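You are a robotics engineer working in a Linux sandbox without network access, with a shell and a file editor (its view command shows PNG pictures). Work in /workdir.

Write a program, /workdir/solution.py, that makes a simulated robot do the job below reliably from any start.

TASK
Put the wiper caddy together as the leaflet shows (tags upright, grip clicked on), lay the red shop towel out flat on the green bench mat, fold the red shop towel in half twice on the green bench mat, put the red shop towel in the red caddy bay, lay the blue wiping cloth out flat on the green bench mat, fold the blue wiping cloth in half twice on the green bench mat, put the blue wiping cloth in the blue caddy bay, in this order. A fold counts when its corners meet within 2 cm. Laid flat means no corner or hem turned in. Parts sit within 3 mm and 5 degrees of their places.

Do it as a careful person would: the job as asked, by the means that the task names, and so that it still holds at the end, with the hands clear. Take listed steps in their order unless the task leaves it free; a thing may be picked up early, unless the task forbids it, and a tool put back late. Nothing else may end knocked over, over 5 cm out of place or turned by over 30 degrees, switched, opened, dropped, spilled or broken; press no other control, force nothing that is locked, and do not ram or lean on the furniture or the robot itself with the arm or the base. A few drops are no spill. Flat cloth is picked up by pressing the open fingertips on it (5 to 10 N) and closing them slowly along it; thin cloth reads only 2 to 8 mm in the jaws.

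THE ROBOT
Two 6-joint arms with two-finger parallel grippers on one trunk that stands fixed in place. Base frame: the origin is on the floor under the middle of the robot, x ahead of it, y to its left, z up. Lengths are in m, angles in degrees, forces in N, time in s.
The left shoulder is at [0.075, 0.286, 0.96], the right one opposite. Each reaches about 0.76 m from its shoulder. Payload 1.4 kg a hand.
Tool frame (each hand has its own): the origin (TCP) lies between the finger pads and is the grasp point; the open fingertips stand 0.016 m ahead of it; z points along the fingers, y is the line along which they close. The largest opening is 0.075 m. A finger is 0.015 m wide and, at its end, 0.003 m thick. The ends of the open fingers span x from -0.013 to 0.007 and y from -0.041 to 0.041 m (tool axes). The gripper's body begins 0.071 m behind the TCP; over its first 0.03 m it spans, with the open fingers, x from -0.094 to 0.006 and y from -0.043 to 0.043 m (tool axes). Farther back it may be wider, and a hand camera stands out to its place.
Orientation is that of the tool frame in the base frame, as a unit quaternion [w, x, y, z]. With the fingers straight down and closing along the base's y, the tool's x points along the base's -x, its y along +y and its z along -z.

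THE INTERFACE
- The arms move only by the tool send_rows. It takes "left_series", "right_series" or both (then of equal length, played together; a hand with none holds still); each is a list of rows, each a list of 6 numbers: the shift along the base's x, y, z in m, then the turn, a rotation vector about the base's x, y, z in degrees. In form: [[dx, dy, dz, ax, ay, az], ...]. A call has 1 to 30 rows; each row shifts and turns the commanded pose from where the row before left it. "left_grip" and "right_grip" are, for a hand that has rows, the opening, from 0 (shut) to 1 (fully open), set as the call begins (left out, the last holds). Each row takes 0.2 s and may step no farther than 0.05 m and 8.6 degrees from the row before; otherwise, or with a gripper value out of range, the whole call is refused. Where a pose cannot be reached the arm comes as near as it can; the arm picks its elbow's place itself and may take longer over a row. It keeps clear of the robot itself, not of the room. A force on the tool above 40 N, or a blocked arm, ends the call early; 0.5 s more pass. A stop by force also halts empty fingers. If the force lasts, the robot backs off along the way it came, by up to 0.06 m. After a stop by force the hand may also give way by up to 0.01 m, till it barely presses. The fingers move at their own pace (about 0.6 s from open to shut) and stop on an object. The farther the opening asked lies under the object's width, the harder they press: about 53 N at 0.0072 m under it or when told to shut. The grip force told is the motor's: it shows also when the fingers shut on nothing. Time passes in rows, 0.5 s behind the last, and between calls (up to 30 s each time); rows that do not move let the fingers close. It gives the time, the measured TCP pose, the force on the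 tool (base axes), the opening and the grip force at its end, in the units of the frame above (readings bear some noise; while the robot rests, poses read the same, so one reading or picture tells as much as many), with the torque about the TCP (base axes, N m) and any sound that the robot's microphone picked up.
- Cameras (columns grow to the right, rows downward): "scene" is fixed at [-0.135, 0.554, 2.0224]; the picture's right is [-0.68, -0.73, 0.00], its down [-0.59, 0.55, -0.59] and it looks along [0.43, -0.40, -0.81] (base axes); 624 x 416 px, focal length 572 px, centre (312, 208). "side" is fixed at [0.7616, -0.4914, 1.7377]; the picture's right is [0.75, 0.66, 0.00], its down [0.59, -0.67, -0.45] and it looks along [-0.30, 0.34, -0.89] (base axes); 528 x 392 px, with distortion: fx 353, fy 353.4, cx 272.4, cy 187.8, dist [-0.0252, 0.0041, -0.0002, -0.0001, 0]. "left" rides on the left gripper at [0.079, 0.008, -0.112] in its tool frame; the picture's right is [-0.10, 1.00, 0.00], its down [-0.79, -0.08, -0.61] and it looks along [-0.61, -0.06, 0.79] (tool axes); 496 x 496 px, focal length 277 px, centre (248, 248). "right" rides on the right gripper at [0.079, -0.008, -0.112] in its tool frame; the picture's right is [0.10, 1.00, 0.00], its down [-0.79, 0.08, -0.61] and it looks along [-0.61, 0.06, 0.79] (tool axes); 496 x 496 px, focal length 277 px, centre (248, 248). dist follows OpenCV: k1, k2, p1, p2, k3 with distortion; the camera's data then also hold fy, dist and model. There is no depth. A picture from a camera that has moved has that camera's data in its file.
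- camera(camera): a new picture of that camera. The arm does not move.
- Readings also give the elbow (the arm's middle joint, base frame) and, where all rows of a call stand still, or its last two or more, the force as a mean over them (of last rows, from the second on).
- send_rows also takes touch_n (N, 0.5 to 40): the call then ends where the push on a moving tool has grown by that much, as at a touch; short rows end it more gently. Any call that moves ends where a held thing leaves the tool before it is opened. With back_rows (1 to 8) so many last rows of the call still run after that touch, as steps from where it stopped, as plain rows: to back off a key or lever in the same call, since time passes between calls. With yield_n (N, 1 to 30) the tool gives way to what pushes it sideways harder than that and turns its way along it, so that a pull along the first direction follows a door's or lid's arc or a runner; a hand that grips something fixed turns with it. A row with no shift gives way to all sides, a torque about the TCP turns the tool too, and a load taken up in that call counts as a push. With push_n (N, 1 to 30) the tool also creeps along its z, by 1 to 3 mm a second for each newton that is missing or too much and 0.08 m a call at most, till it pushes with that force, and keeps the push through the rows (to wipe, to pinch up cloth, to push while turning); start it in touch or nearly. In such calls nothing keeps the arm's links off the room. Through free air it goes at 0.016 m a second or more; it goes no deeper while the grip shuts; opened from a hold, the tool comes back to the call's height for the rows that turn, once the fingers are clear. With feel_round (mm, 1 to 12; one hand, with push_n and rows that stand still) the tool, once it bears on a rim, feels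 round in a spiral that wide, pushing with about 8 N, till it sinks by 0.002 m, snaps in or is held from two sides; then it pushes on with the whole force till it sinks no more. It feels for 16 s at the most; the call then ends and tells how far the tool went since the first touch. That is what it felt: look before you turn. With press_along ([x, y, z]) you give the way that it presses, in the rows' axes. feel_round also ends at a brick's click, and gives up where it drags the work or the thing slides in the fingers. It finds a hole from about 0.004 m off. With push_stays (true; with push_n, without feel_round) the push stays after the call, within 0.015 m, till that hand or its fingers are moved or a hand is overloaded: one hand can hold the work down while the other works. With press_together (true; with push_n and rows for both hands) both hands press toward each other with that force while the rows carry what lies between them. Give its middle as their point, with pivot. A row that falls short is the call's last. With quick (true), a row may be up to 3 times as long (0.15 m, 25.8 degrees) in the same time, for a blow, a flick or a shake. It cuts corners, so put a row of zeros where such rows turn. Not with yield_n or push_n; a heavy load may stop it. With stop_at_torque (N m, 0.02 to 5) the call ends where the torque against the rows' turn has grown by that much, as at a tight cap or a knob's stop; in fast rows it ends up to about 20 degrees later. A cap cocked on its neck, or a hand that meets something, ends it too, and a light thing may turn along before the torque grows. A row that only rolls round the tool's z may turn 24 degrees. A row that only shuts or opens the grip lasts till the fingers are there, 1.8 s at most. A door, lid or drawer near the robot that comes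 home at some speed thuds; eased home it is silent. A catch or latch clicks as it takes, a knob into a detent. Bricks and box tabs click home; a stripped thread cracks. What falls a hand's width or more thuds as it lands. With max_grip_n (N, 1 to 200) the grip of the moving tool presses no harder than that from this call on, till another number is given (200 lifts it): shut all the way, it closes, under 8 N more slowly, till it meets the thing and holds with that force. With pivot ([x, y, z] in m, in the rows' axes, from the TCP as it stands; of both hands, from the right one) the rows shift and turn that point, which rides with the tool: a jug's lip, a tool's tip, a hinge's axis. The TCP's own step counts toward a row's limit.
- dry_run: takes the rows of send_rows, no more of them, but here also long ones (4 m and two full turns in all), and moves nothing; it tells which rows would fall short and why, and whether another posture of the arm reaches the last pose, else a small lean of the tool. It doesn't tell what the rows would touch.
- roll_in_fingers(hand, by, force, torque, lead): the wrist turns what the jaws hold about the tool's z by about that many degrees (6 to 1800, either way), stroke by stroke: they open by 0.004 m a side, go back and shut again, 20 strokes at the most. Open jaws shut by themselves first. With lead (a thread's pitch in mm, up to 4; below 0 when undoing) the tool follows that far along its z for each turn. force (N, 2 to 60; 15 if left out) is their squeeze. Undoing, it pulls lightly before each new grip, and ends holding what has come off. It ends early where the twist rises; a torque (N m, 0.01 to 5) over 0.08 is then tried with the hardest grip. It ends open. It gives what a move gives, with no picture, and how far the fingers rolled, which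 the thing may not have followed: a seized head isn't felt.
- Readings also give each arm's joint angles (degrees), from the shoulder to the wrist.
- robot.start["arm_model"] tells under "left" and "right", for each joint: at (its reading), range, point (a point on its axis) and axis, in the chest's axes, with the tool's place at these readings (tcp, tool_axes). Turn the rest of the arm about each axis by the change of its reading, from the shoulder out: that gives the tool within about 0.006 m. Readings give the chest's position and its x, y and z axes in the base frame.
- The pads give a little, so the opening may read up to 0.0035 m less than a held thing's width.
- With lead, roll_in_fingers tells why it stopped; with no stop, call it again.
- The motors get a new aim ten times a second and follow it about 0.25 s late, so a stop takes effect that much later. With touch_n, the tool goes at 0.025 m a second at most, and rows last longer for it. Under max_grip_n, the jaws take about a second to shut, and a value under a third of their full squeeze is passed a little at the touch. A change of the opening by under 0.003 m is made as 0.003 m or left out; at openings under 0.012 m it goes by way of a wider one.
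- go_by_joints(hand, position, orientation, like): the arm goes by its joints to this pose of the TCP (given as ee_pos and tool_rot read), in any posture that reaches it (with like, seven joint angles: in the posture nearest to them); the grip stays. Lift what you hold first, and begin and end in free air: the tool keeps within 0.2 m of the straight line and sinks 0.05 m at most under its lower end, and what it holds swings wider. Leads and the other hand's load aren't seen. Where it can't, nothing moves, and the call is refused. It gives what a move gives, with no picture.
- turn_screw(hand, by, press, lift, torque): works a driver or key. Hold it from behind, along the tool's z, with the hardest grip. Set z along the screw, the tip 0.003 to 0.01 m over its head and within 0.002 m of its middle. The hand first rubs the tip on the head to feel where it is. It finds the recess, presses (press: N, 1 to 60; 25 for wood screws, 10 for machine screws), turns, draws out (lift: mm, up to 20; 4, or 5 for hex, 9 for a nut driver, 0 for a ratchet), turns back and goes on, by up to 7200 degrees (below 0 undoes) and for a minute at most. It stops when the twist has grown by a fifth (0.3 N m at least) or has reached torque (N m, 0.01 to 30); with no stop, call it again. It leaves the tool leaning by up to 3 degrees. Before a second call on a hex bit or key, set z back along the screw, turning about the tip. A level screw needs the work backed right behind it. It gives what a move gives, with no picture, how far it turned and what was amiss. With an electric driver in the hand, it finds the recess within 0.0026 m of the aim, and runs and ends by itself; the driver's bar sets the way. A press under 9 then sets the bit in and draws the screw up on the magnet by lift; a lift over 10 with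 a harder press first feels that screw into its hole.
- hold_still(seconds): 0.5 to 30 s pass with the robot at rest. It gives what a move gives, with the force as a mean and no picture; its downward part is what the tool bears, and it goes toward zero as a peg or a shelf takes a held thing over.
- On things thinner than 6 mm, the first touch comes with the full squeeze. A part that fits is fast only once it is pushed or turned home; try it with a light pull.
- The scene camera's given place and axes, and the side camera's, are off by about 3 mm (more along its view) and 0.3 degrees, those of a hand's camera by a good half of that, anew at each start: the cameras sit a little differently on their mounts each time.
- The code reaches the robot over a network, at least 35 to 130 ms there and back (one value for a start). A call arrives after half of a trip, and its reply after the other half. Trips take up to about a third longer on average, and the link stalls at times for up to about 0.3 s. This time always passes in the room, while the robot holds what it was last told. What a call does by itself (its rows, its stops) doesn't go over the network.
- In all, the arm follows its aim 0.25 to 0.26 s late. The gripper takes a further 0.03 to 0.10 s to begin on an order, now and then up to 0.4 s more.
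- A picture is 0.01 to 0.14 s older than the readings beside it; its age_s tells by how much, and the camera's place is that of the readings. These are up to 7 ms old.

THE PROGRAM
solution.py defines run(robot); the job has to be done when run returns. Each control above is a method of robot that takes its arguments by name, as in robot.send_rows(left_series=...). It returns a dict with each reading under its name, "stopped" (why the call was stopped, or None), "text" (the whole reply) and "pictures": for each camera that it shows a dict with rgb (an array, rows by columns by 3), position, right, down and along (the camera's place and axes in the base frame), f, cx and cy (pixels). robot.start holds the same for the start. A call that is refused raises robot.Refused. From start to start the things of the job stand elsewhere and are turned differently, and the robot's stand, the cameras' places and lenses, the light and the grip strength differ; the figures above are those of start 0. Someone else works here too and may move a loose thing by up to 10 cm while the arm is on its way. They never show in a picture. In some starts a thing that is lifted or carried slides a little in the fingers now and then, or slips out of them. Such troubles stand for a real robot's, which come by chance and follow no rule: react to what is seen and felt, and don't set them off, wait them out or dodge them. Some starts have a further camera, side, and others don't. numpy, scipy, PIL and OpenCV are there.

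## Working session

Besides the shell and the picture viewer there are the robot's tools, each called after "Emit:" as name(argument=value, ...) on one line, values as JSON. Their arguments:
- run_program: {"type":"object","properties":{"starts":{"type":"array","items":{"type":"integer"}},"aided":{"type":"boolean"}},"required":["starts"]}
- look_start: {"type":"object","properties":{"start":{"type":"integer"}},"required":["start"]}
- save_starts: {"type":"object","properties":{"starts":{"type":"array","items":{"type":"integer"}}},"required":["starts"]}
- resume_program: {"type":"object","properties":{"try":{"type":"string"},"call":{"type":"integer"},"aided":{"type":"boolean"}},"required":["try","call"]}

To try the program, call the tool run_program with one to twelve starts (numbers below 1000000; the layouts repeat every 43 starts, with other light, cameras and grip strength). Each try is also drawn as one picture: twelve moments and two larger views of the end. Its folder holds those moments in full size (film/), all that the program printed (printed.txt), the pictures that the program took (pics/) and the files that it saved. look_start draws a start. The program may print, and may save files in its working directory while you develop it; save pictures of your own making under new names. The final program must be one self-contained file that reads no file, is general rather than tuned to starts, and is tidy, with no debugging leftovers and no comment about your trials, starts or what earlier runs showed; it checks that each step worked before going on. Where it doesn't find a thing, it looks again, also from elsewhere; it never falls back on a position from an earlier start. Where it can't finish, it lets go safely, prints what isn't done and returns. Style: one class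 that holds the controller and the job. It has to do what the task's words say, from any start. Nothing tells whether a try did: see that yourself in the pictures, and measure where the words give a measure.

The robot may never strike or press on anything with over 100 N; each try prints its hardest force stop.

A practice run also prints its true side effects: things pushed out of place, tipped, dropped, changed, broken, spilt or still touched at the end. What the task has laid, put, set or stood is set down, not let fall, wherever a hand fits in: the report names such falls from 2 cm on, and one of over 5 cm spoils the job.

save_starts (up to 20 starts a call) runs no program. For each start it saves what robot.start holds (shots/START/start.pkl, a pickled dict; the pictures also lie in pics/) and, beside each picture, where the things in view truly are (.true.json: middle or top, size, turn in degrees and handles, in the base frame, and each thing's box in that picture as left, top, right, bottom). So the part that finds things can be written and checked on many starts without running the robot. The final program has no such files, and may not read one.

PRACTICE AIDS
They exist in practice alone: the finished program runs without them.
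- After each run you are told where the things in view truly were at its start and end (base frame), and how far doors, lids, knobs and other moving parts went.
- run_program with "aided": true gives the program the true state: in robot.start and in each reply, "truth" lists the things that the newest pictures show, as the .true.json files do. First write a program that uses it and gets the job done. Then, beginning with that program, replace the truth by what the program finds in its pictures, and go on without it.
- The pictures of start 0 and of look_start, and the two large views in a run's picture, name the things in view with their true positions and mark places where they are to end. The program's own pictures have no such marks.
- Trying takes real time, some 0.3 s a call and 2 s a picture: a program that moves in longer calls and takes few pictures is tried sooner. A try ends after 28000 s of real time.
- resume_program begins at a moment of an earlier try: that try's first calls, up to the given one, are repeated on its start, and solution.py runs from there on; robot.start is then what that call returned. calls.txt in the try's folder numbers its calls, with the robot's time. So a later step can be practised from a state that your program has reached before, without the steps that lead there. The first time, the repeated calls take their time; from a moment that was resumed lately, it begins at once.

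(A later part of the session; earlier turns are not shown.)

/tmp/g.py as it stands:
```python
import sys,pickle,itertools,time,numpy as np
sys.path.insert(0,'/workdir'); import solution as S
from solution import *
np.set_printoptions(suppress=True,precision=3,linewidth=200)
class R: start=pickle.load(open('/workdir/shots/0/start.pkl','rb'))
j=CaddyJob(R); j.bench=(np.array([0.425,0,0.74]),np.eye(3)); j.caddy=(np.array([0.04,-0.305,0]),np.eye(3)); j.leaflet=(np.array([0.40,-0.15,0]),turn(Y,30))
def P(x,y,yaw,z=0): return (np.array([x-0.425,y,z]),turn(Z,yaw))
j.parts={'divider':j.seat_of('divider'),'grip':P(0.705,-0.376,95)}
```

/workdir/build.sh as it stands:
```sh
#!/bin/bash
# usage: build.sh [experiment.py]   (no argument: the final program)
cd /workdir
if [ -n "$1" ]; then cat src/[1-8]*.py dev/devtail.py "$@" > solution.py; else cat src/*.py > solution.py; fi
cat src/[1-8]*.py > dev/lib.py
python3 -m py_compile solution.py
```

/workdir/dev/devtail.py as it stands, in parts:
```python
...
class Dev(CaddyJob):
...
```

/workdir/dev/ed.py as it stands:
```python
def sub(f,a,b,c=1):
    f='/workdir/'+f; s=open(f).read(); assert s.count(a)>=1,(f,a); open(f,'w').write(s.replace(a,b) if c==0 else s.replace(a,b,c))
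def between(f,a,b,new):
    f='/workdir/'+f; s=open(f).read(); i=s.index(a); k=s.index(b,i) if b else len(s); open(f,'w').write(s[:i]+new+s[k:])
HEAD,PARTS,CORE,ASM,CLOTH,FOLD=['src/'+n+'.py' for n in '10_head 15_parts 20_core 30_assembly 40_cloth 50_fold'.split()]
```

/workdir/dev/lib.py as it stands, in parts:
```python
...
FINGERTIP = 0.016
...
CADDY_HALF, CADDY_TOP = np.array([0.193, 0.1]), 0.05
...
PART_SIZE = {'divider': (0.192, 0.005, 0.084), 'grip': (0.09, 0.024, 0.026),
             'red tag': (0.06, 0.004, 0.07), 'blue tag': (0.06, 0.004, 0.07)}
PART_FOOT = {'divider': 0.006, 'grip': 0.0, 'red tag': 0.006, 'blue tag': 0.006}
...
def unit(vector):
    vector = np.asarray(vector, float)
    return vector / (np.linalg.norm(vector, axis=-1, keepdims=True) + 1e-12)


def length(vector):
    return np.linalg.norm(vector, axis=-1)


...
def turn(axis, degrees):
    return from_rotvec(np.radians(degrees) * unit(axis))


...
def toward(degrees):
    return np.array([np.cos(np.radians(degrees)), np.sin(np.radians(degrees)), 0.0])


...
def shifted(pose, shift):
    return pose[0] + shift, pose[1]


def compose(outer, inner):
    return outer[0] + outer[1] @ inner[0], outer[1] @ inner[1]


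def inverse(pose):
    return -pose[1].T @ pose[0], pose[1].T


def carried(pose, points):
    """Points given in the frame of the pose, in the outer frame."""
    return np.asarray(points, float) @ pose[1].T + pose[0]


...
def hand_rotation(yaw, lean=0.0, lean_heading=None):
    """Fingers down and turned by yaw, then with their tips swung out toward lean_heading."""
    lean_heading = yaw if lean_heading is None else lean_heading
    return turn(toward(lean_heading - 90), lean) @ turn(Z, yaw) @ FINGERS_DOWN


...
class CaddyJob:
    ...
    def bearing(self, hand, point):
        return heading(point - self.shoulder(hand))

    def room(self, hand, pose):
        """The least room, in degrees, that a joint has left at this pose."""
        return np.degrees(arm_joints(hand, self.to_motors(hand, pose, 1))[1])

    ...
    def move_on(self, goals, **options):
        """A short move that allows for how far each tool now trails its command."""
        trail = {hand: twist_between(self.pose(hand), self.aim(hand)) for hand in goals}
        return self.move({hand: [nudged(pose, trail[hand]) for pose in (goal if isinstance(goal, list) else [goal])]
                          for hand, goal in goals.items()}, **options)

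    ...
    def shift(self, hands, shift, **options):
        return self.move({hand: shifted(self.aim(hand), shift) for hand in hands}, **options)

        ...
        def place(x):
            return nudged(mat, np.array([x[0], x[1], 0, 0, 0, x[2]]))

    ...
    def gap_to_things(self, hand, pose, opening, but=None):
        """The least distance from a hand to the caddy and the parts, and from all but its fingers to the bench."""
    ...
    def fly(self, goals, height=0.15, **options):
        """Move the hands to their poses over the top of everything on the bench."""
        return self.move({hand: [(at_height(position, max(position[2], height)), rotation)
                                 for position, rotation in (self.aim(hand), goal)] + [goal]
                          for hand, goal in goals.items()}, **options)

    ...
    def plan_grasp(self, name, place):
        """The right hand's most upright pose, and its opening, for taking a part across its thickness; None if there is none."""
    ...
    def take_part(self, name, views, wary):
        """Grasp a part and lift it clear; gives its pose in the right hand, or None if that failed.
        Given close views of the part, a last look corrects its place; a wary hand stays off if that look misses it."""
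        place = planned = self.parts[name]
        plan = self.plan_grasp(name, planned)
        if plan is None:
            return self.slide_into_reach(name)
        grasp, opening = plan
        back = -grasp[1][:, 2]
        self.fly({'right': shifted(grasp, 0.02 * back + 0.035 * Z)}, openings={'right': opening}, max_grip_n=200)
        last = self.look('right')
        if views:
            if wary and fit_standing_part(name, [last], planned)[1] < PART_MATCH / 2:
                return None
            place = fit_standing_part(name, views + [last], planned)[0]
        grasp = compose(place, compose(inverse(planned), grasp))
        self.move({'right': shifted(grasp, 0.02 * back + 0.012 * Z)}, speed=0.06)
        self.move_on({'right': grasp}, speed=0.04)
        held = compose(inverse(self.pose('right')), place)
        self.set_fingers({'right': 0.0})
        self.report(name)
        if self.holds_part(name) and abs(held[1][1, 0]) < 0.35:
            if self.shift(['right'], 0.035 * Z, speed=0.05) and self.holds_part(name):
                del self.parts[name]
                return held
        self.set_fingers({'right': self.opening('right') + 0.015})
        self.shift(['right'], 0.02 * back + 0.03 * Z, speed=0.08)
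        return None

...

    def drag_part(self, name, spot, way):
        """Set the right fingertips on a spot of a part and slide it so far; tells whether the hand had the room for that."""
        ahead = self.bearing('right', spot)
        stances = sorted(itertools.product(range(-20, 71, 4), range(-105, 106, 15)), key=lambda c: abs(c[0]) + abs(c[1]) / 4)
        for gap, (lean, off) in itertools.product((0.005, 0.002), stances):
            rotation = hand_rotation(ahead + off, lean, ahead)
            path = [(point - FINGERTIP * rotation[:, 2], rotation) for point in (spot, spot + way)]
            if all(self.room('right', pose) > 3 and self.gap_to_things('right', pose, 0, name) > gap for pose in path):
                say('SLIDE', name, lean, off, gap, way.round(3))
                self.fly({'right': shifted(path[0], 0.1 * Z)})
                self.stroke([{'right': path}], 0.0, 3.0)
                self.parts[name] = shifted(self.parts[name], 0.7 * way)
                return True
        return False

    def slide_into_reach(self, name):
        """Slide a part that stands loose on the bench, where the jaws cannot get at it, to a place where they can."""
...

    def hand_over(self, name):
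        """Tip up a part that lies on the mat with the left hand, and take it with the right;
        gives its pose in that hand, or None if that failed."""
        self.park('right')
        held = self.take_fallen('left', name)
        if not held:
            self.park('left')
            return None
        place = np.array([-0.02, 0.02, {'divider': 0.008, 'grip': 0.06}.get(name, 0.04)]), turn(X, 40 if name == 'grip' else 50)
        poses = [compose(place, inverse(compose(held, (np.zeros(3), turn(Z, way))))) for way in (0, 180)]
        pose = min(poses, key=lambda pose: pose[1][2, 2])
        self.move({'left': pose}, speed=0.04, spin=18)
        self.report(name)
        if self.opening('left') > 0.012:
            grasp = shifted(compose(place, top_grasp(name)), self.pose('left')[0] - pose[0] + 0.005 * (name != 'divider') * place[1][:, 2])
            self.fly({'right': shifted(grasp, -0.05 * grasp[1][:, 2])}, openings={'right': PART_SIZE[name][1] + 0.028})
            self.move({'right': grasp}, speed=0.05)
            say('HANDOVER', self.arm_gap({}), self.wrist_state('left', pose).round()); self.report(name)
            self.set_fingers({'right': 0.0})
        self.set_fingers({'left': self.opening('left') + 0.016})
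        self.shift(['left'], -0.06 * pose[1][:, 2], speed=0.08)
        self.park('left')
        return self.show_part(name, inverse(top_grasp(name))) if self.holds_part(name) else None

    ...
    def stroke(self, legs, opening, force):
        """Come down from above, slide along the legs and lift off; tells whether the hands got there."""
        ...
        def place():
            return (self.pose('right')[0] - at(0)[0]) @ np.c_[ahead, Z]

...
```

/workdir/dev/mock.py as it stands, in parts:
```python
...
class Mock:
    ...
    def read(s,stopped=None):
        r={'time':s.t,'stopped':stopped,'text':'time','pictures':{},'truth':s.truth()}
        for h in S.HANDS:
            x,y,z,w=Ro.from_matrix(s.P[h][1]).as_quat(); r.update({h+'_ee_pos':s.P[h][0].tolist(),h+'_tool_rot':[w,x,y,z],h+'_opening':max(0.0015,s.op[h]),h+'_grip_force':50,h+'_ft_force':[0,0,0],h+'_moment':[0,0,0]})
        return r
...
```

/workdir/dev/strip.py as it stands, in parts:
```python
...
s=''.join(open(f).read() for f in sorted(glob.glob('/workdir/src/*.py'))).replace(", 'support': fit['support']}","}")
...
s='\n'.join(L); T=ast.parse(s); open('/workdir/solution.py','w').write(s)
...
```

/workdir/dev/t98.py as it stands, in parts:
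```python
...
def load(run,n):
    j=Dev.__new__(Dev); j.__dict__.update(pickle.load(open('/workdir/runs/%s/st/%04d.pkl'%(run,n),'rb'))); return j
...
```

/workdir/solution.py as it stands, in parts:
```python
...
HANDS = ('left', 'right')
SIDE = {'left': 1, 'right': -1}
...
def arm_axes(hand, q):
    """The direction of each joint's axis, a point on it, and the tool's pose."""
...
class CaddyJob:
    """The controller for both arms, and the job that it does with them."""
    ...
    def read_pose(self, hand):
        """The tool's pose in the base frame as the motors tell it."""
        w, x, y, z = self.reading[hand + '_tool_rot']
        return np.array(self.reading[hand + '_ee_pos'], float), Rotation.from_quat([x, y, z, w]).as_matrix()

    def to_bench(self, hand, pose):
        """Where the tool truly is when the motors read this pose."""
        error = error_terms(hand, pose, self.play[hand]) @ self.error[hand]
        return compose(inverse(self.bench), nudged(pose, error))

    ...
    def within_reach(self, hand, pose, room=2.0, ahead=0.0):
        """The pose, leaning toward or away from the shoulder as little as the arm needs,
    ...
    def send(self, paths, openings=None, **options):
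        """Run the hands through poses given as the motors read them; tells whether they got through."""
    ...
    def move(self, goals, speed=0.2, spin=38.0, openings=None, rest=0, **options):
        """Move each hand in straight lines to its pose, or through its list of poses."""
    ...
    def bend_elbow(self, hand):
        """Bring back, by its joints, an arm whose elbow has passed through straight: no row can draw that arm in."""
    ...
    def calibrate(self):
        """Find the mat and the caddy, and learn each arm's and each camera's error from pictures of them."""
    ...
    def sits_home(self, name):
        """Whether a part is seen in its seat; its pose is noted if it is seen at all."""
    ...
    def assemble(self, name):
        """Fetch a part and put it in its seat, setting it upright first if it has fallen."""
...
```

```bash
cd /workdir; for s in 42 85; do echo == $s; grep -h "SLIDE\|GRASP grip\|REPORT.*grip\|PART\|FOUND\|INSPECT\|true \[" runs/069_start$s/dev.txt | grep -v divider | cut -c1-170 | head -14; done; n=$(grep -n SLIDE runs/069_start85/dev.txt | head -1 | cut -d: -f1); sed -n "$n,+8p" runs/069_start85/dev.txt | cut -c1-170; grep -n "^1[2-6][0-9] \|true \[" runs/069_start85/dev.txt | awk -F: '$1>150' | cut -c1-175 | sed -n 1,62p | grep -v " look \| fly "
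```

```text
== 42
INSPECT grip 0.59 [ 0.284 -0.376  0.   ] 95 [0.49, 0.53] true [ 0.28  -0.376  0.013] yaw 95.0 tilt 0
GRASP grip 52 12 54 0 0.01 180 0.067
SLIDE grip 52 -30 0.005 [ 0.03  -0.026 -0.   ]
INSPECT grip 0.37 [ 0.289 -0.375 -0.001] 90 [0.52, 0.42] true [ 0.282 -0.375  0.013] yaw 95.0 tilt 0
SLIDE grip 44 -30 0.005 [-0.012 -0.059 -0.   ]
INSPECT grip 0.23 [ 0.275 -0.433  0.001] 76 [0.34, 0.26] true [ 0.252 -0.427  0.012] yaw 75.0 tilt 90
INSPECT grip 0.54 [ 0.253 -0.427  0.   ] 74 [0.58, 0.53] true [ 0.252 -0.427  0.012] yaw 75.0 tilt 90
SLIDE grip 36 0 0.005 [-0.053 -0.028 -0.   ]
INSPECT grip 0.25 [ 0.216 -0.447 -0.   ] 158 [0.3, 0.33] true [ 0.253 -0.429  0.012] yaw 76.0 tilt 90
INSPECT grip 0.57 [ 0.254 -0.429 -0.   ] 76 [0.57, 0.53] true [ 0.253 -0.429  0.012] yaw 76.0 tilt 90
GRASP grip -20 24 -15 0 0.01 180 0.047
REPORT 145 grip true [-126. -233.  -75.] yaw 10 tilt 90 caddy [0. 0.]
INSPECT grip 0.58 [ 0.273 -0.431 -0.   ] 99 [0.61, 0.51] true [ 0.273 -0.431  0.012] yaw 100.0 tilt 90
SLIDE grip 40 -30 0.005 [-0.058 -0.016 -0.   ]
== 85
INSPECT grip 0.6 [ 0.285 -0.377 -0.001] 95 [0.54, 0.55] true [ 0.28  -0.376  0.013] yaw 95.0 tilt 0
GRASP grip 52 12 54 0 0.01 180 0.067
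SLIDE grip 52 -30 0.005 [ 0.03  -0.026 -0.   ]
INSPECT grip 0.36 [ 0.291 -0.374 -0.001] 83 [0.51, 0.53] true [ 0.281 -0.374  0.013] yaw 95.0 tilt 0
SLIDE grip 44 0 0.005 [-0.01  -0.059 -0.   ]
INSPECT grip 0.51 [ 0.275 -0.415 -0.002] 102 [0.54, 0.47] true [ 0.274 -0.417  0.012] yaw 104.0 tilt 90
SLIDE grip 40 0 0.005 [-0.052 -0.03  -0.   ]
INSPECT grip 0.42 [ 0.222 -0.445  0.001] 70 [0.59, 0.59] true [ 0.218 -0.459  0.012] yaw 70.0 tilt 90
SLIDE grip 28 30 0.005 [-0.058  0.014 -0.   ]
INSPECT grip 0.23 [ 0.174 -0.464  0.   ] 165 [0.48, 0.6] true [ 0.207 -0.455  0.013] yaw 83.0 tilt 180
REPORT 111 grip true [281.  35. -72.] yaw 34 tilt 180 caddy [0. 0.]
INSPECT grip 0.63 [ 0.004 -0.027  0.003] 124 [0.57, 0.74] true [ 0.005 -0.024  0.015] yaw -56.0 tilt 180
REPORT 124 grip true [275.  44. -67.] yaw -31 tilt 113 caddy [0. 0.]
INSPECT grip 0.6 [-0.    -0.026  0.003] 83 [0.53, 0.73] true [ 0.003 -0.027  0.015] yaw 83.0 tilt 180
SLIDE grip 52 -30 0.005 [ 0.03  -0.026 -0.   ]
68 fly 9r 20s t=129 | r [271.2, -402.8, 138.7] e[0.9, 1.6, 4.1] F[-0.7, 0.9, 0.2] op 30.2/0  
STROKE 0.0 {'right': [-9.0, -51.0, 0.0, -40.0]}
69 hover 4r 2s t=130 | r [261.1, -395.4, 53.0] e[2.2, 0.4, 4.1] F[-2.8, 0.0, 0.6] op 0.0/41 {'max_grip_n': 200} 
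70 press 9r 3s t=133 | r [273.8, -404.0, 39.7] e[23.7, -2.4, 37.2] F[-3.1, 0.5, 4.7] op 0.0/41  
STROKE on [array([3., 1., 5.])]
71 slide 5r 2s t=134 | r [294.9, -440.0, 21.5] e[4.3, 2.6, 7.8] F[-1.0, 1.7, 1.3] op 0.0/41  
STROKE off [array([ -6., -10., -13.])]
72 lift_off 3r 1s t=136 | r [294.3, -438.9, 76.7] e[-0.7, 1.3, -4.6] F[-0.8, 1.2, -0.4] op 0.0/41  
152:INSPECT grip 0.63 [ 0.004 -0.027  0.003] 124 [0.57, 0.74] true [ 0.005 -0.024  0.015] yaw -56.0 tilt 180
158:120 press 4r 1s t=229 | r [22.9, -49.2, 21.0] e[1.9, 2.9, 6.5] F[1.5, 0.9, 4.0] op 47.0/0  
159:121 take_fallen 1r 1s t=230 | r [22.1, -49.6, 21.0] e[1.0, 2.6, 6.5] F[0.7, 0.6, 1.8] op 23.2/56  
162:123 move_on 2r 1s t=237 | r [9.6, 0.9, 25.7] e[0.9, -0.2, 1.4] F[0.3, -0.6, 0.0] op 23.0/56  
163:REPORT 124 grip true [275.  44. -67.] yaw -31 tilt 113 caddy [0. 0.]
164:125 set_on_mat 1r 1s t=239 | r [11.3, 0.8, 31.6] e[2.7, 0.0, 7.3] F[1.1, -1.1, 1.1] op 37.0/0  
165:126 set_on_mat 3r 2s t=240 | r [-18.7, 17.6, 31.4] e[4.4, -1.7, 6.9] F[0.3, -3.5, 1.8] op 37.0/0  
170:INSPECT grip 0.6 [-0.    -0.026  0.003] 83 [0.53, 0.73] true [ 0.003 -0.027  0.015] yaw 83.0 tilt 180
175:132 take_fallen 3r 1s t=253 | r [6.8, 1.8, 37.7] e[0.7, -0.8, 3.0] F[-0.4, -0.8, 0.0] op 47.0/0  
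176:133 press 4r 1s t=254 | r [6.4, 3.7, 22.0] e[2.0, -0.5, 7.6] F[0.5, -0.1, 2.7] op 46.9/0  
177:134 take_fallen 1r 1s t=256 | r [5.3, 3.2, 21.9] e[0.9, -1.0, 7.5] F[0.6, -0.8, 0.9] op 22.9/56  
195:INSPECT grip 0.64 [ 0.125 -0.067  0.004] 68 [0.55, 0.76] true [ 0.128 -0.068  0.015] yaw 68.0 tilt 180
200:151 take_fallen 3r 1s t=287 | r [113.4, -98.8, 38.7] e[-0.1, 0.7, 1.3] F[3.6, 1.8, -0.7] op 47.0/0  
201:152 press 4r 1s t=288 | r [114.9, -97.6, 24.5] e[1.2, 1.6, 6.2] F[-0.5, -1.3, 0.8] op 47.0/0  
202:153 take_fallen 1r 2s t=290 | r [115.2, -97.3, 24.7] e[1.5, 1.9, 6.4] F[-0.5, -0.9, 0.3] op 23.4/55  
205:155 move_on 2r 2s t=297 | r [-26.7, -11.4, 24.8] e[-1.2, -1.7, 0.2] F[-0.5, 0.2, 1.0] op 23.4/55  
206:REPORT 156 grip true [269.  44. -68.] yaw 40 tilt 108 caddy [0. 0.]
207:157 set_on_mat 1r 1s t=298 | r [-25.1, -9.4, 30.5] e[0.7, 0.6, 5.7] F[-1.3, 0.0, 1.5] op 37.3/0  
208:158 set_on_mat 3r 2s t=299 | r [-53.9, -25.2, 30.7] e[4.2, 2.8, 5.9] F[2.5, 0.1, 0.1] op 37.2/0  
213:INSPECT grip 0.62 [-0.004 -0.031  0.003] 144 [0.48, 0.73] true [-0.015 -0.045  0.015] yaw -39.0 tilt 96
218:164 take_fallen 3r 2s t=314 | r [-27.5, -9.3, 37.4] e[0.5, 0.4, 2.9] F[1.4, 0.9, 0.7] op 47.3/0  
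219:165 press 4r 2s t=316 | r [-27.6, -10.0, 21.6] e[2.8, 1.0, 7.0] F[0.2, -0.1, 1.9] op 47.3/1  
220:166 take_fallen 1r 2s t=317 | r [-28.6, -11.3, 21.5] e[1.7, -0.4, 7.0] F[0.2, -0.2, 2.2] op 23.2/56  
223:168 move_on 2r 1s t=323 | r [8.7, 2.8, 24.8] e[-0.1, 1.5, 2.1] F[-1.0, -0.1, 1.4] op 22.9/56  
224:REPORT 169 grip true [279.  43. -67.] yaw -30 tilt 112 caddy [0. 0.]
231:INSPECT grip 0.6 [-0.003 -0.02   0.003] 85 [0.53, 0.73] true [ 0.    -0.02   0.015] yaw -96.0 tilt 180
242:REPORT 182 grip true [279.  42. -66.] yaw -40 tilt 113 caddy [0. 0.]
249:INSPECT grip 0.62 [ 0.    -0.022  0.003] 72 [0.48, 0.73] true [ 0.003 -0.024  0.015] yaw -108.0 tilt 180
260:REPORT 195 grip true [280.  41. -67.] yaw -40 tilt 112 caddy [0. 0.]
267:INSPECT grip 0.62 [ 0.    -0.021  0.002] 72 [0.48, 0.73] true [ 0.003 -0.022  0.015] yaw -108.0 tilt 180
278:REPORT 208 grip true [280.  43. -67.] yaw -40 tilt 112 caddy [0. 0.]
285:INSPECT grip 0.61 [-0.    -0.022  0.002] 69 [0.48, 0.72] true [ 0.002 -0.023  0.015] yaw -111.0 tilt 180
296:REPORT 221 grip true [282.  42. -67.] yaw -40 tilt 113 caddy [0. 0.]
```

```bash
cd /workdir; cat > /tmp/e.py <<'E'
from ed import *
sub(ASM,"return self.slide_into_reach(name)","return self.swing_round(name)")
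between(ASM,"    def drag_part(","    def hand_over(",
'''    def fingertip_path(self, name, points):
        """Poses that take the right hand's shut fingertips through points at a part; None if the hand has no room there."""
        ahead = self.bearing('right', points[0])
        stances = sorted(itertools.product(range(-20, 71, 4), range(-105, 106, 15)), key=lambda c: abs(c[0]) + abs(c[1]) / 4)
        for gap, (lean, off) in itertools.product((0.005, 0.002), stances):
            rotation = hand_rotation(ahead + off, lean, ahead)
            path = [(point - FINGERTIP * rotation[:, 2], rotation) for point in points]
            if all(self.room('right', pose) > 3 and self.gap_to_things('right', pose, 0, name) > gap for pose in path):
                say('SLIDE', name, lean, off, gap, points)
                return path
        return None

    def swing_round(self, name):
        """Push one end of a loose part that the jaws cannot get at, so that it comes to point more along the arm."""
        place, (long, thick, _) = self.parts[name], PART_SIZE[name]
        along, across = (axis * np.sign(axis @ toward(self.bearing('right', place[0]))) for axis in place[1].T[:2])
        for end, height, run_up in () if PART_FOOT[name] else itertools.product((1, -1), (0.013, 0.017, 0.02), (0.012, 0.008)):
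            spot = place[0] + end * (long / 2 - 0.008) * along - thick / 2 * across + height * Z
            path = self.fingertip_path(name, [spot - run_up * across, spot + 0.036 * across - 0.01 * end * along])
            if path:
                self.fly({'right': shifted(path[0], 0.025 * Z)}, openings={'right': 0.0})
                self.move_on({'right': path}, speed=0.03)
                self.shift(['right'], 0.06 * Z - 0.015 * across, speed=0.08)
                self.parts[name] = shifted(place, 0.008 * across)
                return None
        raise RuntimeError(f'the {name} is out of reach')

    def slide_clear(self, name):
        """Set the right fingertips on a fallen part and slide it, past the caddy's walls, toward the middle
        of the bay that it lies in, or else toward the open bench on its side of the caddy."""
        middle = carried(self.parts[name], PART_SIZE[name][2] / 2 * Z)
        within = carried(inverse(self.caddy), middle)
        in_bay = np.all(abs(within[:2]) < CADDY_HALF)
        goal = carried(self.caddy, np.sign(within[0]) * 0.09 * X if in_bay else (0.27 if within[1] > 0 else -0.19) * Y - 0.04 * X)
        for swerve in self.random.uniform(-25, 25) + np.array([0, 25, -25, 50, -50, 75, -75, 100, -100]):
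            way = turn(Z, swerve) @ (goal - middle) * [1, 1, 0]
            spot, way = middle + 0.008 * unit(way) + PART_SIZE[name][1] / 2 * Z, min(length(way), 0.06) * unit(way)
            walled = not in_bay and np.all(abs(carried(inverse(self.caddy), spot + way)[:2]) < CADDY_HALF + 0.03)
            path = not walled and self.fingertip_path(name, [spot, spot + way])
            if path:
                self.fly({'right': shifted(path[0], 0.1 * Z)})
                self.stroke([{'right': path}], 0.0, 3.0)
                self.parts[name] = shifted(self.parts[name], 0.7 * way)
                return None
        raise RuntimeError(f'the {name} has fallen where it cannot be reached')

''')
E
cd dev; PYTHONPATH=.:$PYTHONPATH python3 /tmp/e.py; cd ..; python3 dev/strip.py
cat > /tmp/g3.py <<'E'
exec(open('/tmp/g.py').read())
j.parts['blue tag']=P(0.616,-0.474,14,0.006); j.parts['red tag']=P(0.522,-0.494,6,0.006)
j.fly=j.shift=lambda *a,**k:None; j.move_on=lambda g,**k:print([carried(p,FINGERTIP*Z) for p in g['right']],g['right'][0][1][:,2],g['right'][0][1][:,1],[round(j.gap_to_things('right',p,0,'grip'),4) for p in g['right']])
k=int(sys.argv[1])
if k==0:
  for x in (0.709,0.705,0.702):
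    j.parts['grip']=P(x,-0.376,95); t=time.time()
    try: j.swing_round('grip')
    except RuntimeError as e: print(e)
else:
  for p in [(0.718,-0.378,125),(0.716,-0.378,115),(0.72,-0.378,135)]:
    r=j.plan_grasp('grip',P(*p)); print(p,r and (compose(inverse(P(*p)),r[0])[1][:,1],r[0][1][:,2],r[0][0],r[1]))
E
python3 /tmp/g3.py 1 > /tmp/o1 & python3 /tmp/g3.py 0; wait; cat /tmp/o1; python3 - <<'E'
import pickle,glob
f=sorted(glob.glob('/workdir/runs/069_start85/st/*.pkl'))
print([x[-8:-4] for x in f]); s=pickle.load(open(f[1],'rb')); print(list(s['parts']))
print([x[-8:-4] for x in sorted(glob.glob('/workdir/runs/069_start42/st/*.pkl'))])
E
```

```text
unused globals []
unused attrs {'__init__'} unknown attrs set()
work unused set() unknown {'trouble'}
2237 lines; longest 150 ; over 135: 13
[array([ 0.267, -0.415,  0.017]), array([ 0.31 , -0.401,  0.017])] [ 0.684 -0.124 -0.719] [0.627 0.605 0.491] [np.float64(0.0031), np.float64(0.0084)]
[array([ 0.259, -0.415,  0.02 ]), array([ 0.306, -0.401,  0.02 ])] [ 0.632 -0.116 -0.766] [-0.753  0.139 -0.643] [np.float64(0.0026), np.float64(0.0084)]
[array([ 0.256, -0.415,  0.017]), array([ 0.303, -0.401,  0.017])] [ 0.578 -0.107 -0.809] [-0.796  0.147 -0.588] [np.float64(0.0034), np.float64(0.0096)]
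(0.718, -0.378, 125) (array([ 0.5  , -0.866,  0.   ]), array([ 0.63 , -0.294, -0.719]), array([ 0.287, -0.375,  0.022]), np.float64(0.05099999999999999))
(0.716, -0.378, 115) (array([ 0.668, -0.741,  0.07 ]), array([ 0.659, -0.225, -0.718]), array([ 0.284, -0.376,  0.021]), np.float64(0.06699999999999998))
(0.72, -0.378, 135) (array([ 0.258, -0.964, -0.07 ]), array([ 0.62 , -0.412, -0.668]), array([ 0.289, -0.374,  0.021]), np.float64(0.043))
['0040', '0067', '0076', '0085', '0095', '0104', '0117', '0130', '0149', '0162', '0175', '0188', '0201', '0214', '0227', '0240', '0253']
['divider', 'grip']
['0040', '0084', '0093', '0116', '0139', '0151', '0160', '0183', '0192', '0201', '0210', '0219', '0229', '0238', '0247', '0256', '0279']
```

```bash
cd /workdir; cp solution.py bak/solution_070.py; cat > exp/t070.py <<'E'


def run(robot):
    n = int(os.getcwd().split('start')[-1]) if 'start' in os.getcwd() else 0
    j = Dev(robot)
    def mark(self, name=''):
        if self.reading['time'] > 250: raise RuntimeError('cap')
    Dev.mark = mark
    try:
        if n == 40:
            j.bench = (np.array([0.425, 0, 0.74]), np.eye(3))
            survey = {hand: j.within_reach(hand, (np.array([-0.13, 0.13 * SIDE[hand], 0.33]), hand_rotation(-20 * SIDE[hand])), 4.0) for hand in HANDS}
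            for pitch in (62, 72):
                j.move(survey)
                q = np.array([24, 60, 36, pitch, 74, -53.]); goal = arm_axes('right', np.radians(q))[2]
                j.move({'right': j.to_bench('right', goal)})
                for k in range(5):
                    j.send({'right': [shifted(j.command['right'], np.array([0.018, 0.008, -0.006]))]})
                    print('out', j.reading['right_joint angles'])
                j.bend_elbow = lambda hand: None
                for k in range(4):
                    if k == 2: del j.bend_elbow
                    print(k, j.move(survey), j.read_pose('right')[0], j.command['right'][0], j.reading['right_joint angles'])
            j.move({'right': j.to_bench('right', goal)}); j.bend_elbow('right'); print('direct', j.read_pose('right')[0], j.command['right'][0], j.reading['right_joint angles'])
            print(j.move(survey), j.read_pose('right')[0])
            return
        j.calibrate()
        names = ['divider', 'grip'] if n % 43 == 42 else [['red tag'], ['blue tag'], ['divider']][n % 3]
        if n > 400:
            def once(name):
                CaddyJob.sits_home(j, name); del j.sits_home; print('forced miss', j.reading['time']); return False
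            j.sits_home = once
        for name in names:
            j.assemble(name); print(name, 'home', j.reading['time'])
    except Exception:
        print(traceback.format_exc()[-500:])
E
./build.sh exp/t070.py
```

```text
(no output)
```

Emit:
run_program(starts=[40,42,85,128,420,422], aided=true)

```text
start 40: the program ran to its end; ended at 34 s after 25 calls; force stops 4, the hardest at 40 N; side effects: none; picture: runs/070_start40/film.png
truly, at the start (base frame, m): divider middle [0.372, -0.459, 0.788], turned 1.0 degrees; red tag middle [0.521, -0.492, 0.781], turned 0.0 degrees; blue tag middle [0.679, -0.459, 0.781], turned 30.0 degrees; carry grip middle [0.649, -0.1, 0.753], turned -129.0 degrees; red shop towel middle [0.364, 0.301, 0.757], its own corners [[0.413, 0.313, 0.741], [0.453, 0.254, 0.745], [0.286, 0.285, 0.741], [0.331, 0.386, 0.741]], 28% lying open; green bench mat top [0.425, 0.0, 0.742], turned -90.0 degrees; red caddy bay top [0.368, -0.305, 0.744], turned -90.0 degrees; blue wiping cloth middle [0.556, 0.337, 0.756], its own corners [[0.493, 0.31, 0.741], [0.595, 0.24, 0.741], [0.56, 0.251, 0.777], [0.5, 0.442, 0.741]], 28% lying open; blue caddy bay top [0.562, -0.305, 0.744], turned -90.0 degrees; divider stand middle [0.372, -0.459, 0.753], turned 1.0 degrees; wiper caddy middle [0.465, -0.301, 0.765], turned -90.0 degrees; first tag stand middle [0.521, -0.492, 0.753], turned 0.0 degrees
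truly, at the end (base frame, m): divider middle [0.372, -0.459, 0.788], turned 1.0 degrees; red tag middle [0.521, -0.492, 0.781], turned 0.0 degrees; blue tag middle [0.679, -0.459, 0.781], turned 30.0 degrees; carry grip middle [0.649, -0.1, 0.753], turned -129.0 degrees; red shop towel middle [0.364, 0.301, 0.757], its own corners [[0.413, 0.313, 0.741], [0.453, 0.254, 0.745], [0.286, 0.285, 0.741], [0.331, 0.386, 0.741]], 28% lying open; green bench mat top [0.425, 0.0, 0.742], turned -90.0 degrees; red caddy bay top [0.368, -0.305, 0.744], turned -90.0 degrees; blue wiping cloth middle [0.556, 0.337, 0.756], its own corners [[0.493, 0.31, 0.741], [0.595, 0.24, 0.741], [0.56, 0.251, 0.777], [0.5, 0.442, 0.741]], 28% lying open; blue caddy bay top [0.562, -0.305, 0.744], turned -90.0 degrees; wiper caddy middle [0.465, -0.301, 0.765], turned -90.0 degrees
out [24.1, 69.1, 0.0, 19.1, 68.7, 74.2, -52.8]
out [24.1, 66.4, 0.0, 24.1, 66.7, 74.2, -52.8]
out [24.1, 71.0, 0.0, 28.9, 65.7, 74.2, -52.6]
out [24.1, 73.8, 0.0, 31.6, 68.1, 74.1, -52.6]
out [24.3, 76.0, 0.0, 29.5, 70.3, 74.1, -52.1]
0 True [ 0.2961 -0.1309  1.074 ] [ 0.295 -0.13   1.07 ] [33.9, 4.1, 0.0, 77.8, 84.0, 90.8, 13.9]
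1 True [ 0.2971 -0.1305  1.0742] [ 0.295 -0.13   1.07 ] [33.9, 4.1, 0.0, 77.7, 83.8, 90.7, 13.8]
2 True [ 0.2972 -0.1304  1.0742] [ 0.295 -0.13   1.07 ] [33.9, 4.1, 0.0, 77.7, 83.7, 90.7, 13.8]
3 True [ 0.2965 -0.1309  1.0724] [ 0.295 -0.13   1.07 ] [33.9, 4.1, 0.0, 78.1, 83.7, 90.7, 13.8]
out [24.0, 68.9, 0.0, 18.6, 73.1, 74.0, -52.8]
out [24.1, 67.9, 0.0, 21.4, 68.5, 74.1, -52.8]
out [24.1, 68.3, 0.0, 25.9, 66.4, 74.1, -52.8]
out [24.1, 71.4, 0.0, 29.6, 65.2, 74.1, -52.7]
out [24.1, 73.7, 0.0, 30.8, 68.3, 74.1, -52.5]
0 True [ 0.2997 -0.1289  1.0785] [ 0.295 -0.13   1.07 ] [34.0, 5.2, 0.0, 75.4, 85.0, 90.9, 13.3]
1 True [ 0.2996 -0.1292  1.0792] [ 0.295 -0.13   1.07 ] [34.0, 5.2, 0.0, 75.2, 85.1, 90.8, 13.3]
2 True [ 0.2997 -0.1292  1.0791] [ 0.295 -0.13   1.07 ] [34.0, 5.2, 0.0, 75.3, 85.1, 90.8, 13.3]
3 True [ 0.299  -0.1296  1.0775] [ 0.295 -0.13   1.07 ] [34.0, 5.2, 0.0, 75.7, 85.0, 90.8, 13.3]
direct [ 0.4842 -0.1016  0.9594] [ 0.4869 -0.1013  0.9595] [23.7, 40.4, 0.0, 53.8, 73.1, 74.2, -53.6]
True [ 0.2962 -0.1304  1.0698]

start 42: the program ran to its end; ended at 104 s after 67 calls; force stops 0; side effects: none; picture: runs/070_start42/film.png
truly, at the start (base frame, m): divider middle [0.369, -0.479, 0.788], turned 9.0 degrees; red tag middle [0.522, -0.494, 0.781], turned 6.0 degrees; blue tag middle [0.616, -0.474, 0.781], turned 14.0 degrees; carry grip middle [0.705, -0.376, 0.753], turned 95.0 degrees; red shop towel middle [0.356, 0.273, 0.757], its own corners [[0.392, 0.306, 0.741], [0.458, 0.255, 0.746], [0.268, 0.281, 0.741], [0.292, 0.337, 0.748]], 25% lying open; green bench mat top [0.425, 0.0, 0.742], turned -90.0 degrees; red caddy bay top [0.368, -0.305, 0.744], turned -90.0 degrees; blue wiping cloth middle [0.569, 0.321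, 0.759], its own corners [[0.507, 0.315, 0.741], [0.55, 0.232, 0.741], [0.566, 0.229, 0.788], [0.563, 0.45, 0.741]], 24% lying open; blue caddy bay top [0.562, -0.305, 0.744], turned -90.0 degrees; divider stand middle [0.369, -0.479, 0.753], turned 9.0 degrees; first tag stand middle [0.522, -0.494, 0.753], turned 6.0 degrees; wiper caddy middle [0.465, -0.301, 0.765], turned -90.0 degrees; return spring middle [0.435, -0.853, 0.746], turned -90.0 degrees; second tag stand middle [0.616, -0.474, 0.753], turned 14.0 degrees
truly, at the end (base frame, m): divider middle [0.465, -0.306, 0.786], turned -90.0 degrees; red tag middle [0.522, -0.494, 0.781], turned 6.0 degrees; blue tag middle [0.616, -0.474, 0.781], turned 14.0 degrees; carry grip middle [0.705, -0.376, 0.753], turned 95.0 degrees; red shop towel middle [0.356, 0.273, 0.757], its own corners [[0.392, 0.306, 0.741], [0.458, 0.255, 0.746], [0.268, 0.281, 0.741], [0.292, 0.337, 0.748]], 25% lying open; green bench mat top [0.425, 0.0, 0.742], turned -90.0 degrees; red caddy bay top [0.368, -0.305, 0.744], turned -90.0 degrees; blue wiping cloth middle [0.569, 0.321, 0.759], its own corners [[0.507, 0.315, 0.741], [0.55, 0.232, 0.741], [0.566, 0.229, 0.788], [0.563, 0.45, 0.741]], 24% lying open; blue caddy bay top [0.562, -0.305, 0.744], turned -90.0 degrees; second tag stand middle [0.616, -0.474, 0.753], turned 14.0 degrees; first tag stand middle [0.522, -0.494, 0.753], turned 6.0 degrees; wiper caddy middle [0.465, -0.301, 0.765], turned -90.0 degrees; divider stand middle [0.369, -0.476, 0.753], turned 9.0 degrees; leaflet middle [0.818, -0.049, 0.873], turned -91.0 degrees
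divider home 94.8
ame); print(name, 'home', j.reading['time'])
    ~~~~~~~~~~^^^^^^
  File "solution.py", line 1591, in assemble
    held, ready = self.take_part(name, views, attempt % 2 == 0), True
                  ~~~~~~~~~~~~~~^^^^^^^^^^^^^^^^^^^^^^^^^^^^^^^
  File "solution.py", line 1265, in take_part
    return self.swing_round(name)
           ~~~~~~~~~~~~~~~~^^^^^^
  File "solution.py", line 1346, in swing_round
    raise RuntimeError(f'the {name} is out of reach')
RuntimeError: the grip is out of reach

start 85: the program ran to its end; ended at 161 s after 102 calls; force stops 0; side effects: none; picture: runs/070_start85/film.png
truly, at the start (base frame, m): divider middle [0.369, -0.479, 0.788], turned 9.0 degrees; red tag middle [0.522, -0.494, 0.781], turned 6.0 degrees; blue tag middle [0.616, -0.474, 0.781], turned 14.0 degrees; carry grip middle [0.705, -0.376, 0.753], turned 95.0 degrees; red shop towel middle [0.356, 0.273, 0.757], its own corners [[0.392, 0.306, 0.741], [0.458, 0.255, 0.746], [0.268, 0.281, 0.741], [0.292, 0.337, 0.748]], 25% lying open; green bench mat top [0.425, 0.0, 0.742], turned -90.0 degrees; red caddy bay top [0.368, -0.305, 0.744], turned -90.0 degrees; blue wiping cloth middle [0.569, 0.321, 0.759], its own corners [[0.507, 0.315, 0.741], [0.55, 0.232, 0.741], [0.566, 0.229, 0.788], [0.563, 0.45, 0.741]], 24% lying open; blue caddy bay top [0.562, -0.305, 0.744], turned -90.0 degrees; divider stand middle [0.369, -0.479, 0.753], turned 9.0 degrees; first tag stand middle [0.522, -0.494, 0.753], turned 6.0 degrees; wiper caddy middle [0.465, -0.301, 0.765], turned -90.0 degrees; second tag stand middle [0.616, -0.474, 0.753], turned 14.0 degrees
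truly, at the end (base frame, m): divider middle [0.465, -0.305, 0.786], turned 90.0 degrees; red tag middle [0.522, -0.494, 0.781], turned 6.0 degrees; blue tag middle [0.616, -0.474, 0.781], turned 14.0 degrees; carry grip middle [0.705, -0.376, 0.753], turned 95.0 degrees; red shop towel middle [0.356, 0.273, 0.757], its own corners [[0.392, 0.306, 0.741], [0.458, 0.255, 0.746], [0.268, 0.281, 0.741], [0.292, 0.337, 0.748]], 25% lying open; green bench mat top [0.425, 0.0, 0.742], turned -90.0 degrees; red caddy bay top [0.368, -0.305, 0.744], turned -90.0 degrees; blue wiping cloth middle [0.569, 0.321, 0.759], its own corners [[0.507, 0.315, 0.741], [0.55, 0.232, 0.741], [0.566, 0.229, 0.788], [0.563, 0.45, 0.741]], 24% lying open; blue caddy bay top [0.562, -0.305, 0.744], turned -90.0 degrees; second tag stand middle [0.616, -0.474, 0.753], turned 14.0 degrees; first tag stand middle [0.522, -0.494, 0.753], turned 6.0 degrees; wiper caddy middle [0.465, -0.301, 0.765], turned -90.0 degrees; divider stand middle [0.369, -0.477, 0.753], turned 9.0 degrees; leaflet middle [0.818, -0.049, 0.873], turned -91.0 degrees
divider home 151.0
ame); print(name, 'home', j.reading['time'])
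    ~~~~~~~~~~^^^^^^
  File "solution.py", line 1591, in assemble
    held, ready = self.take_part(name, views, attempt % 2 == 0), True
                  ~~~~~~~~~~~~~~^^^^^^^^^^^^^^^^^^^^^^^^^^^^^^^
  File "solution.py", line 1265, in take_part
    return self.swing_round(name)
           ~~~~~~~~~~~~~~~~^^^^^^
  File "solution.py", line 1346, in swing_round
    raise RuntimeError(f'the {name} is out of reach')
RuntimeError: the grip is out of reach

start 128: the program ran to its end; ended at 101 s after 67 calls; force stops 0; side effects: none; picture: runs/070_start128/film.png
truly, at the start (base frame, m): divider middle [0.369, -0.479, 0.788], turned 9.0 degrees; red tag middle [0.522, -0.494, 0.781], turned 6.0 degrees; blue tag middle [0.616, -0.474, 0.781], turned 14.0 degrees; carry grip middle [0.705, -0.376, 0.753], turned 95.0 degrees; red shop towel middle [0.356, 0.273, 0.757], its own corners [[0.392, 0.306, 0.741], [0.458, 0.255, 0.746], [0.268, 0.281, 0.741], [0.292, 0.337, 0.748]], 25% lying open; green bench mat top [0.425, 0.0, 0.742], turned -90.0 degrees; red caddy bay top [0.368, -0.305, 0.744], turned -90.0 degrees; blue wiping cloth middle [0.569, 0.321, 0.759], its own corners [[0.507, 0.315, 0.741], [0.55, 0.232, 0.741], [0.566, 0.229, 0.788], [0.563, 0.45, 0.741]], 24% lying open; blue caddy bay top [0.562, -0.305, 0.744], turned -90.0 degrees; divider stand middle [0.369, -0.479, 0.753], turned 9.0 degrees; first tag stand middle [0.522, -0.494, 0.753], turned 6.0 degrees; wiper caddy middle [0.465, -0.301, 0.765], turned -90.0 degrees
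truly, at the end (base frame, m): divider middle [0.465, -0.306, 0.786], turned -90.0 degrees; red tag middle [0.522, -0.494, 0.781], turned 6.0 degrees; blue tag middle [0.616, -0.474, 0.781], turned 14.0 degrees; carry grip middle [0.705, -0.376, 0.753], turned 95.0 degrees; red shop towel middle [0.356, 0.273, 0.757], its own corners [[0.392, 0.306, 0.741], [0.458, 0.255, 0.746], [0.268, 0.281, 0.741], [0.292, 0.337, 0.748]], 25% lying open; green bench mat top [0.425, 0.0, 0.742], turned -90.0 degrees; red caddy bay top [0.368, -0.305, 0.744], turned -90.0 degrees; blue wiping cloth middle [0.569, 0.321, 0.759], its own corners [[0.507, 0.315, 0.741], [0.55, 0.232, 0.741], [0.566, 0.229, 0.788], [0.563, 0.45, 0.741]], 24% lying open; blue caddy bay top [0.562, -0.305, 0.744], turned -90.0 degrees; second tag stand middle [0.616, -0.474, 0.753], turned 14.0 degrees; first tag stand middle [0.522, -0.494, 0.753], turned 6.0 degrees; wiper caddy middle [0.465, -0.301, 0.765], turned -90.0 degrees; divider stand middle [0.369, -0.477, 0.753], turned 9.0 degrees; leaflet middle [0.818, -0.049, 0.873], turned -91.0 degrees
divider home 90.9
ame); print(name, 'home', j.reading['time'])
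    ~~~~~~~~~~^^^^^^
  File "solution.py", line 1591, in assemble
    held, ready = self.take_part(name, views, attempt % 2 == 0), True
                  ~~~~~~~~~~~~~~^^^^^^^^^^^^^^^^^^^^^^^^^^^^^^^
  File "solution.py", line 1265, in take_part
    return self.swing_round(name)
           ~~~~~~~~~~~~~~~~^^^^^^
  File "solution.py", line 1346, in swing_round
    raise RuntimeError(f'the {name} is out of reach')
RuntimeError: the grip is out of reach

start 420: the program ran to its end; ended at 109 s after 78 calls; force stops 0; side effects: wp caddy is still touched; wp red tag is still touched; wp caddy does not stay where it was left; picture: runs/070_start420/film.png
truly, at the start (base frame, m): divider middle [0.357, -0.477, 0.788], turned 10.0 degrees; red tag middle [0.526, -0.46, 0.781], turned 15.0 degrees; blue tag middle [0.63, -0.476, 0.781], turned -35.0 degrees; carry grip middle [0.761, -0.215, 0.753], turned -137.0 degrees; red shop towel middle [0.385, 0.289, 0.757], its own corners [[0.419, 0.305, 0.741], [0.476, 0.258, 0.749], [0.305, 0.289, 0.741], [0.35, 0.367, 0.741]], 26% lying open; green bench mat top [0.425, 0.0, 0.742], turned -90.0 degrees; red caddy bay top [0.368, -0.305, 0.744], turned -90.0 degrees; blue wiping cloth middle [0.614, 0.335, 0.757], its own corners [[0.542, 0.321, 0.741], [0.595, 0.242, 0.741], [0.572, 0.234, 0.742], [0.628, 0.473, 0.741]], 30% lying open; blue caddy bay top [0.562, -0.305, 0.744], turned -90.0 degrees; divider stand middle [0.357, -0.477, 0.753], turned 10.0 degrees; first tag stand middle [0.526, -0.46, 0.753], turned 15.0 degrees; wiper caddy middle [0.465, -0.301, 0.765], turned -90.0 degrees; return spring middle [0.435, -0.853, 0.746], turned -90.0 degrees; second tag stand middle [0.63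, -0.476, 0.753], turned -35.0 degrees
truly, at the end (base frame, m): divider middle [0.357, -0.477, 0.788], turned 10.0 degrees; red tag middle [0.331, -0.153, 1.043], turned 1.0 degrees; blue tag middle [0.63, -0.476, 0.781], turned -35.0 degrees; carry grip middle [0.761, -0.215, 0.753], turned -137.0 degrees; red shop towel middle [0.385, 0.289, 0.757], its own corners [[0.419, 0.305, 0.741], [0.476, 0.258, 0.749], [0.305, 0.289, 0.741], [0.35, 0.367, 0.741]], 26% lying open; green bench mat top [0.425, 0.0, 0.742], turned -90.0 degrees; red caddy bay top [0.33, -0.25, 0.996], turned -90.0 degrees; blue wiping cloth middle [0.614, 0.335, 0.757], its own corners [[0.542, 0.321, 0.741], [0.595, 0.242, 0.741], [0.572, 0.234, 0.742], [0.628, 0.473, 0.741]], 30% lying open; blue caddy bay top [0.522, -0.246, 0.972], turned -90.0 degrees; wiper caddy middle [0.429, -0.246, 1.005], turned -90.0 degrees; divider stand middle [0.357, -0.477, 0.753], turned 10.0 degrees
forced miss 84.3
ecent call last):
  File "solution.py", line 2398, in run
    j.assemble(name); print(name, 'home', j.reading['time'])
    ~~~~~~~~~~^^^^^^
  File "solution.py", line 1598, in assemble
    elif held and self.put_in(name, held):
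                  ~~~~~~~~~~~^^^^^^^^^^^^
  File "solution.py", line 1577, in put_in
    self.find_caddy()
    ~~~~~~~~~~~~~~~^^
  File "solution.py", line 1122, in find_caddy
    raise RuntimeError('the caddy is not to be seen')
RuntimeError: the caddy is not to be seen

start 422: the program ran to its end; ended at 121 s after 86 calls; force stops 0; side effects: none; picture: runs/070_start422/film.png
truly, at the start (base frame, m): divider middle [0.357, -0.453, 0.788], turned 2.0 degrees; red tag middle [0.521, -0.451, 0.781], turned 3.0 degrees; blue tag middle [0.616, -0.483, 0.781], turned -2.0 degrees; carry grip middle [0.664, -0.051, 0.753], turned -82.0 degrees; red shop towel middle [0.346, 0.32, 0.755], its own corners [[0.394, 0.326, 0.741], [0.416, 0.24, 0.751], [0.243, 0.346, 0.741], [0.336, 0.415, 0.745]], 27% lying open; green bench mat top [0.425, 0.0, 0.742], turned -90.0 degrees; red caddy bay top [0.368, -0.305, 0.744], turned -90.0 degrees; blue wiping cloth middle [0.632, 0.343, 0.76], its own corners [[0.557, 0.337, 0.741], [0.577, 0.256, 0.745], [0.625, 0.261, 0.741], [0.651, 0.461, 0.744]], 22% lying open; blue caddy bay top [0.562, -0.305, 0.744], turned -90.0 degrees; divider stand middle [0.357, -0.453, 0.753], turned 2.0 degrees; first tag stand middle [0.521, -0.451, 0.753], turned 3.0 degrees; wiper caddy middle [0.465, -0.301, 0.765], turned -90.0 degrees; second tag stand middle [0.616, -0.483, 0.753], turned -2.0 degrees
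truly, at the end (base frame, m): divider middle [0.465, -0.305, 0.786], turned 90.0 degrees; red tag middle [0.521, -0.451, 0.781], turned 3.0 degrees; blue tag middle [0.616, -0.483, 0.781], turned -2.0 degrees; carry grip middle [0.664, -0.051, 0.753], turned -82.0 degrees; red shop towel middle [0.346, 0.32, 0.755], its own corners [[0.394, 0.326, 0.741], [0.416, 0.24, 0.751], [0.243, 0.346, 0.741], [0.336, 0.415, 0.745]], 27% lying open; green bench mat top [0.425, 0.0, 0.742], turned -90.0 degrees; red caddy bay top [0.368, -0.305, 0.744], turned -90.0 degrees; blue wiping cloth middle [0.632, 0.343, 0.76], its own corners [[0.557, 0.337, 0.741], [0.577, 0.256, 0.745], [0.625, 0.261, 0.741], [0.651, 0.461, 0.744]], 22% lying open; blue caddy bay top [0.562, -0.305, 0.744], turned -90.0 degrees; wiper caddy middle [0.465, -0.301, 0.765], turned -90.0 degrees; first tag stand middle [0.521, -0.451, 0.753], turned 3.0 degrees; divider stand middle [0.356, -0.451, 0.753], turned 2.0 degrees; second tag stand middle [0.616, -0.483, 0.753], turned -2.0 degrees; leaflet middle [0.833, -0.114, 0.873], turned -90.0 degrees
forced miss 93.5
divider home 121.2
```

```bash
cd /workdir; cp bak/solution_070.py solution.py; cat runs/070_start40/printed.txt; for s in 42 85 128; do echo == $s; grep -h "SLIDE\|GRASP grip\|INSPECT grip\|STOP" runs/070_start$s/dev.txt | cut -c1-150 | head -14; done
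```

```text
out [24.1, 69.1, 0.0, 19.1, 68.7, 74.2, -52.8]
out [24.1, 66.4, 0.0, 24.1, 66.7, 74.2, -52.8]
out [24.1, 71.0, 0.0, 28.9, 65.7, 74.2, -52.6]
out [24.1, 73.8, 0.0, 31.6, 68.1, 74.1, -52.6]
out [24.3, 76.0, 0.0, 29.5, 70.3, 74.1, -52.1]
0 True [ 0.2961 -0.1309  1.074 ] [ 0.295 -0.13   1.07 ] [33.9, 4.1, 0.0, 77.8, 84.0, 90.8, 13.9]
1 True [ 0.2971 -0.1305  1.0742] [ 0.295 -0.13   1.07 ] [33.9, 4.1, 0.0, 77.7, 83.8, 90.7, 13.8]
2 True [ 0.2972 -0.1304  1.0742] [ 0.295 -0.13   1.07 ] [33.9, 4.1, 0.0, 77.7, 83.7, 90.7, 13.8]
3 True [ 0.2965 -0.1309  1.0724] [ 0.295 -0.13   1.07 ] [33.9, 4.1, 0.0, 78.1, 83.7, 90.7, 13.8]
out [24.0, 68.9, 0.0, 18.6, 73.1, 74.0, -52.8]
out [24.1, 67.9, 0.0, 21.4, 68.5, 74.1, -52.8]
out [24.1, 68.3, 0.0, 25.9, 66.4, 74.1, -52.8]
out [24.1, 71.4, 0.0, 29.6, 65.2, 74.1, -52.7]
out [24.1, 73.7, 0.0, 30.8, 68.3, 74.1, -52.5]
0 True [ 0.2997 -0.1289  1.0785] [ 0.295 -0.13   1.07 ] [34.0, 5.2, 0.0, 75.4, 85.0, 90.9, 13.3]
1 True [ 0.2996 -0.1292  1.0792] [ 0.295 -0.13   1.07 ] [34.0, 5.2, 0.0, 75.2, 85.1, 90.8, 13.3]
2 True [ 0.2997 -0.1292  1.0791] [ 0.295 -0.13   1.07 ] [34.0, 5.2, 0.0, 75.3, 85.1, 90.8, 13.3]
3 True [ 0.299  -0.1296  1.0775] [ 0.295 -0.13   1.07 ] [34.0, 5.2, 0.0, 75.7, 85.0, 90.8, 13.3]
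direct [ 0.4842 -0.1016  0.9594] [ 0.4869 -0.1013  0.9595] [23.7, 40.4, 0.0, 53.8, 73.1, 74.2, -53.6]
True [ 0.2962 -0.1304  1.0698]
== 42
INSPECT grip 0.59 [ 0.284 -0.376 -0.001] 94 [0.49, 0.54] true [ 0.28  -0.376  0.013] yaw 95.0 tilt 0
== 85
INSPECT grip 0.61 [ 0.283 -0.375  0.   ] 95 [0.5, 0.56] true [ 0.28  -0.376  0.013] yaw 95.0 tilt 0
== 128
INSPECT grip 0.58 [ 0.283 -0.377 -0.001] 94 [0.48, 0.54] true [ 0.28  -0.376  0.013] yaw 95.0 tilt 0
```

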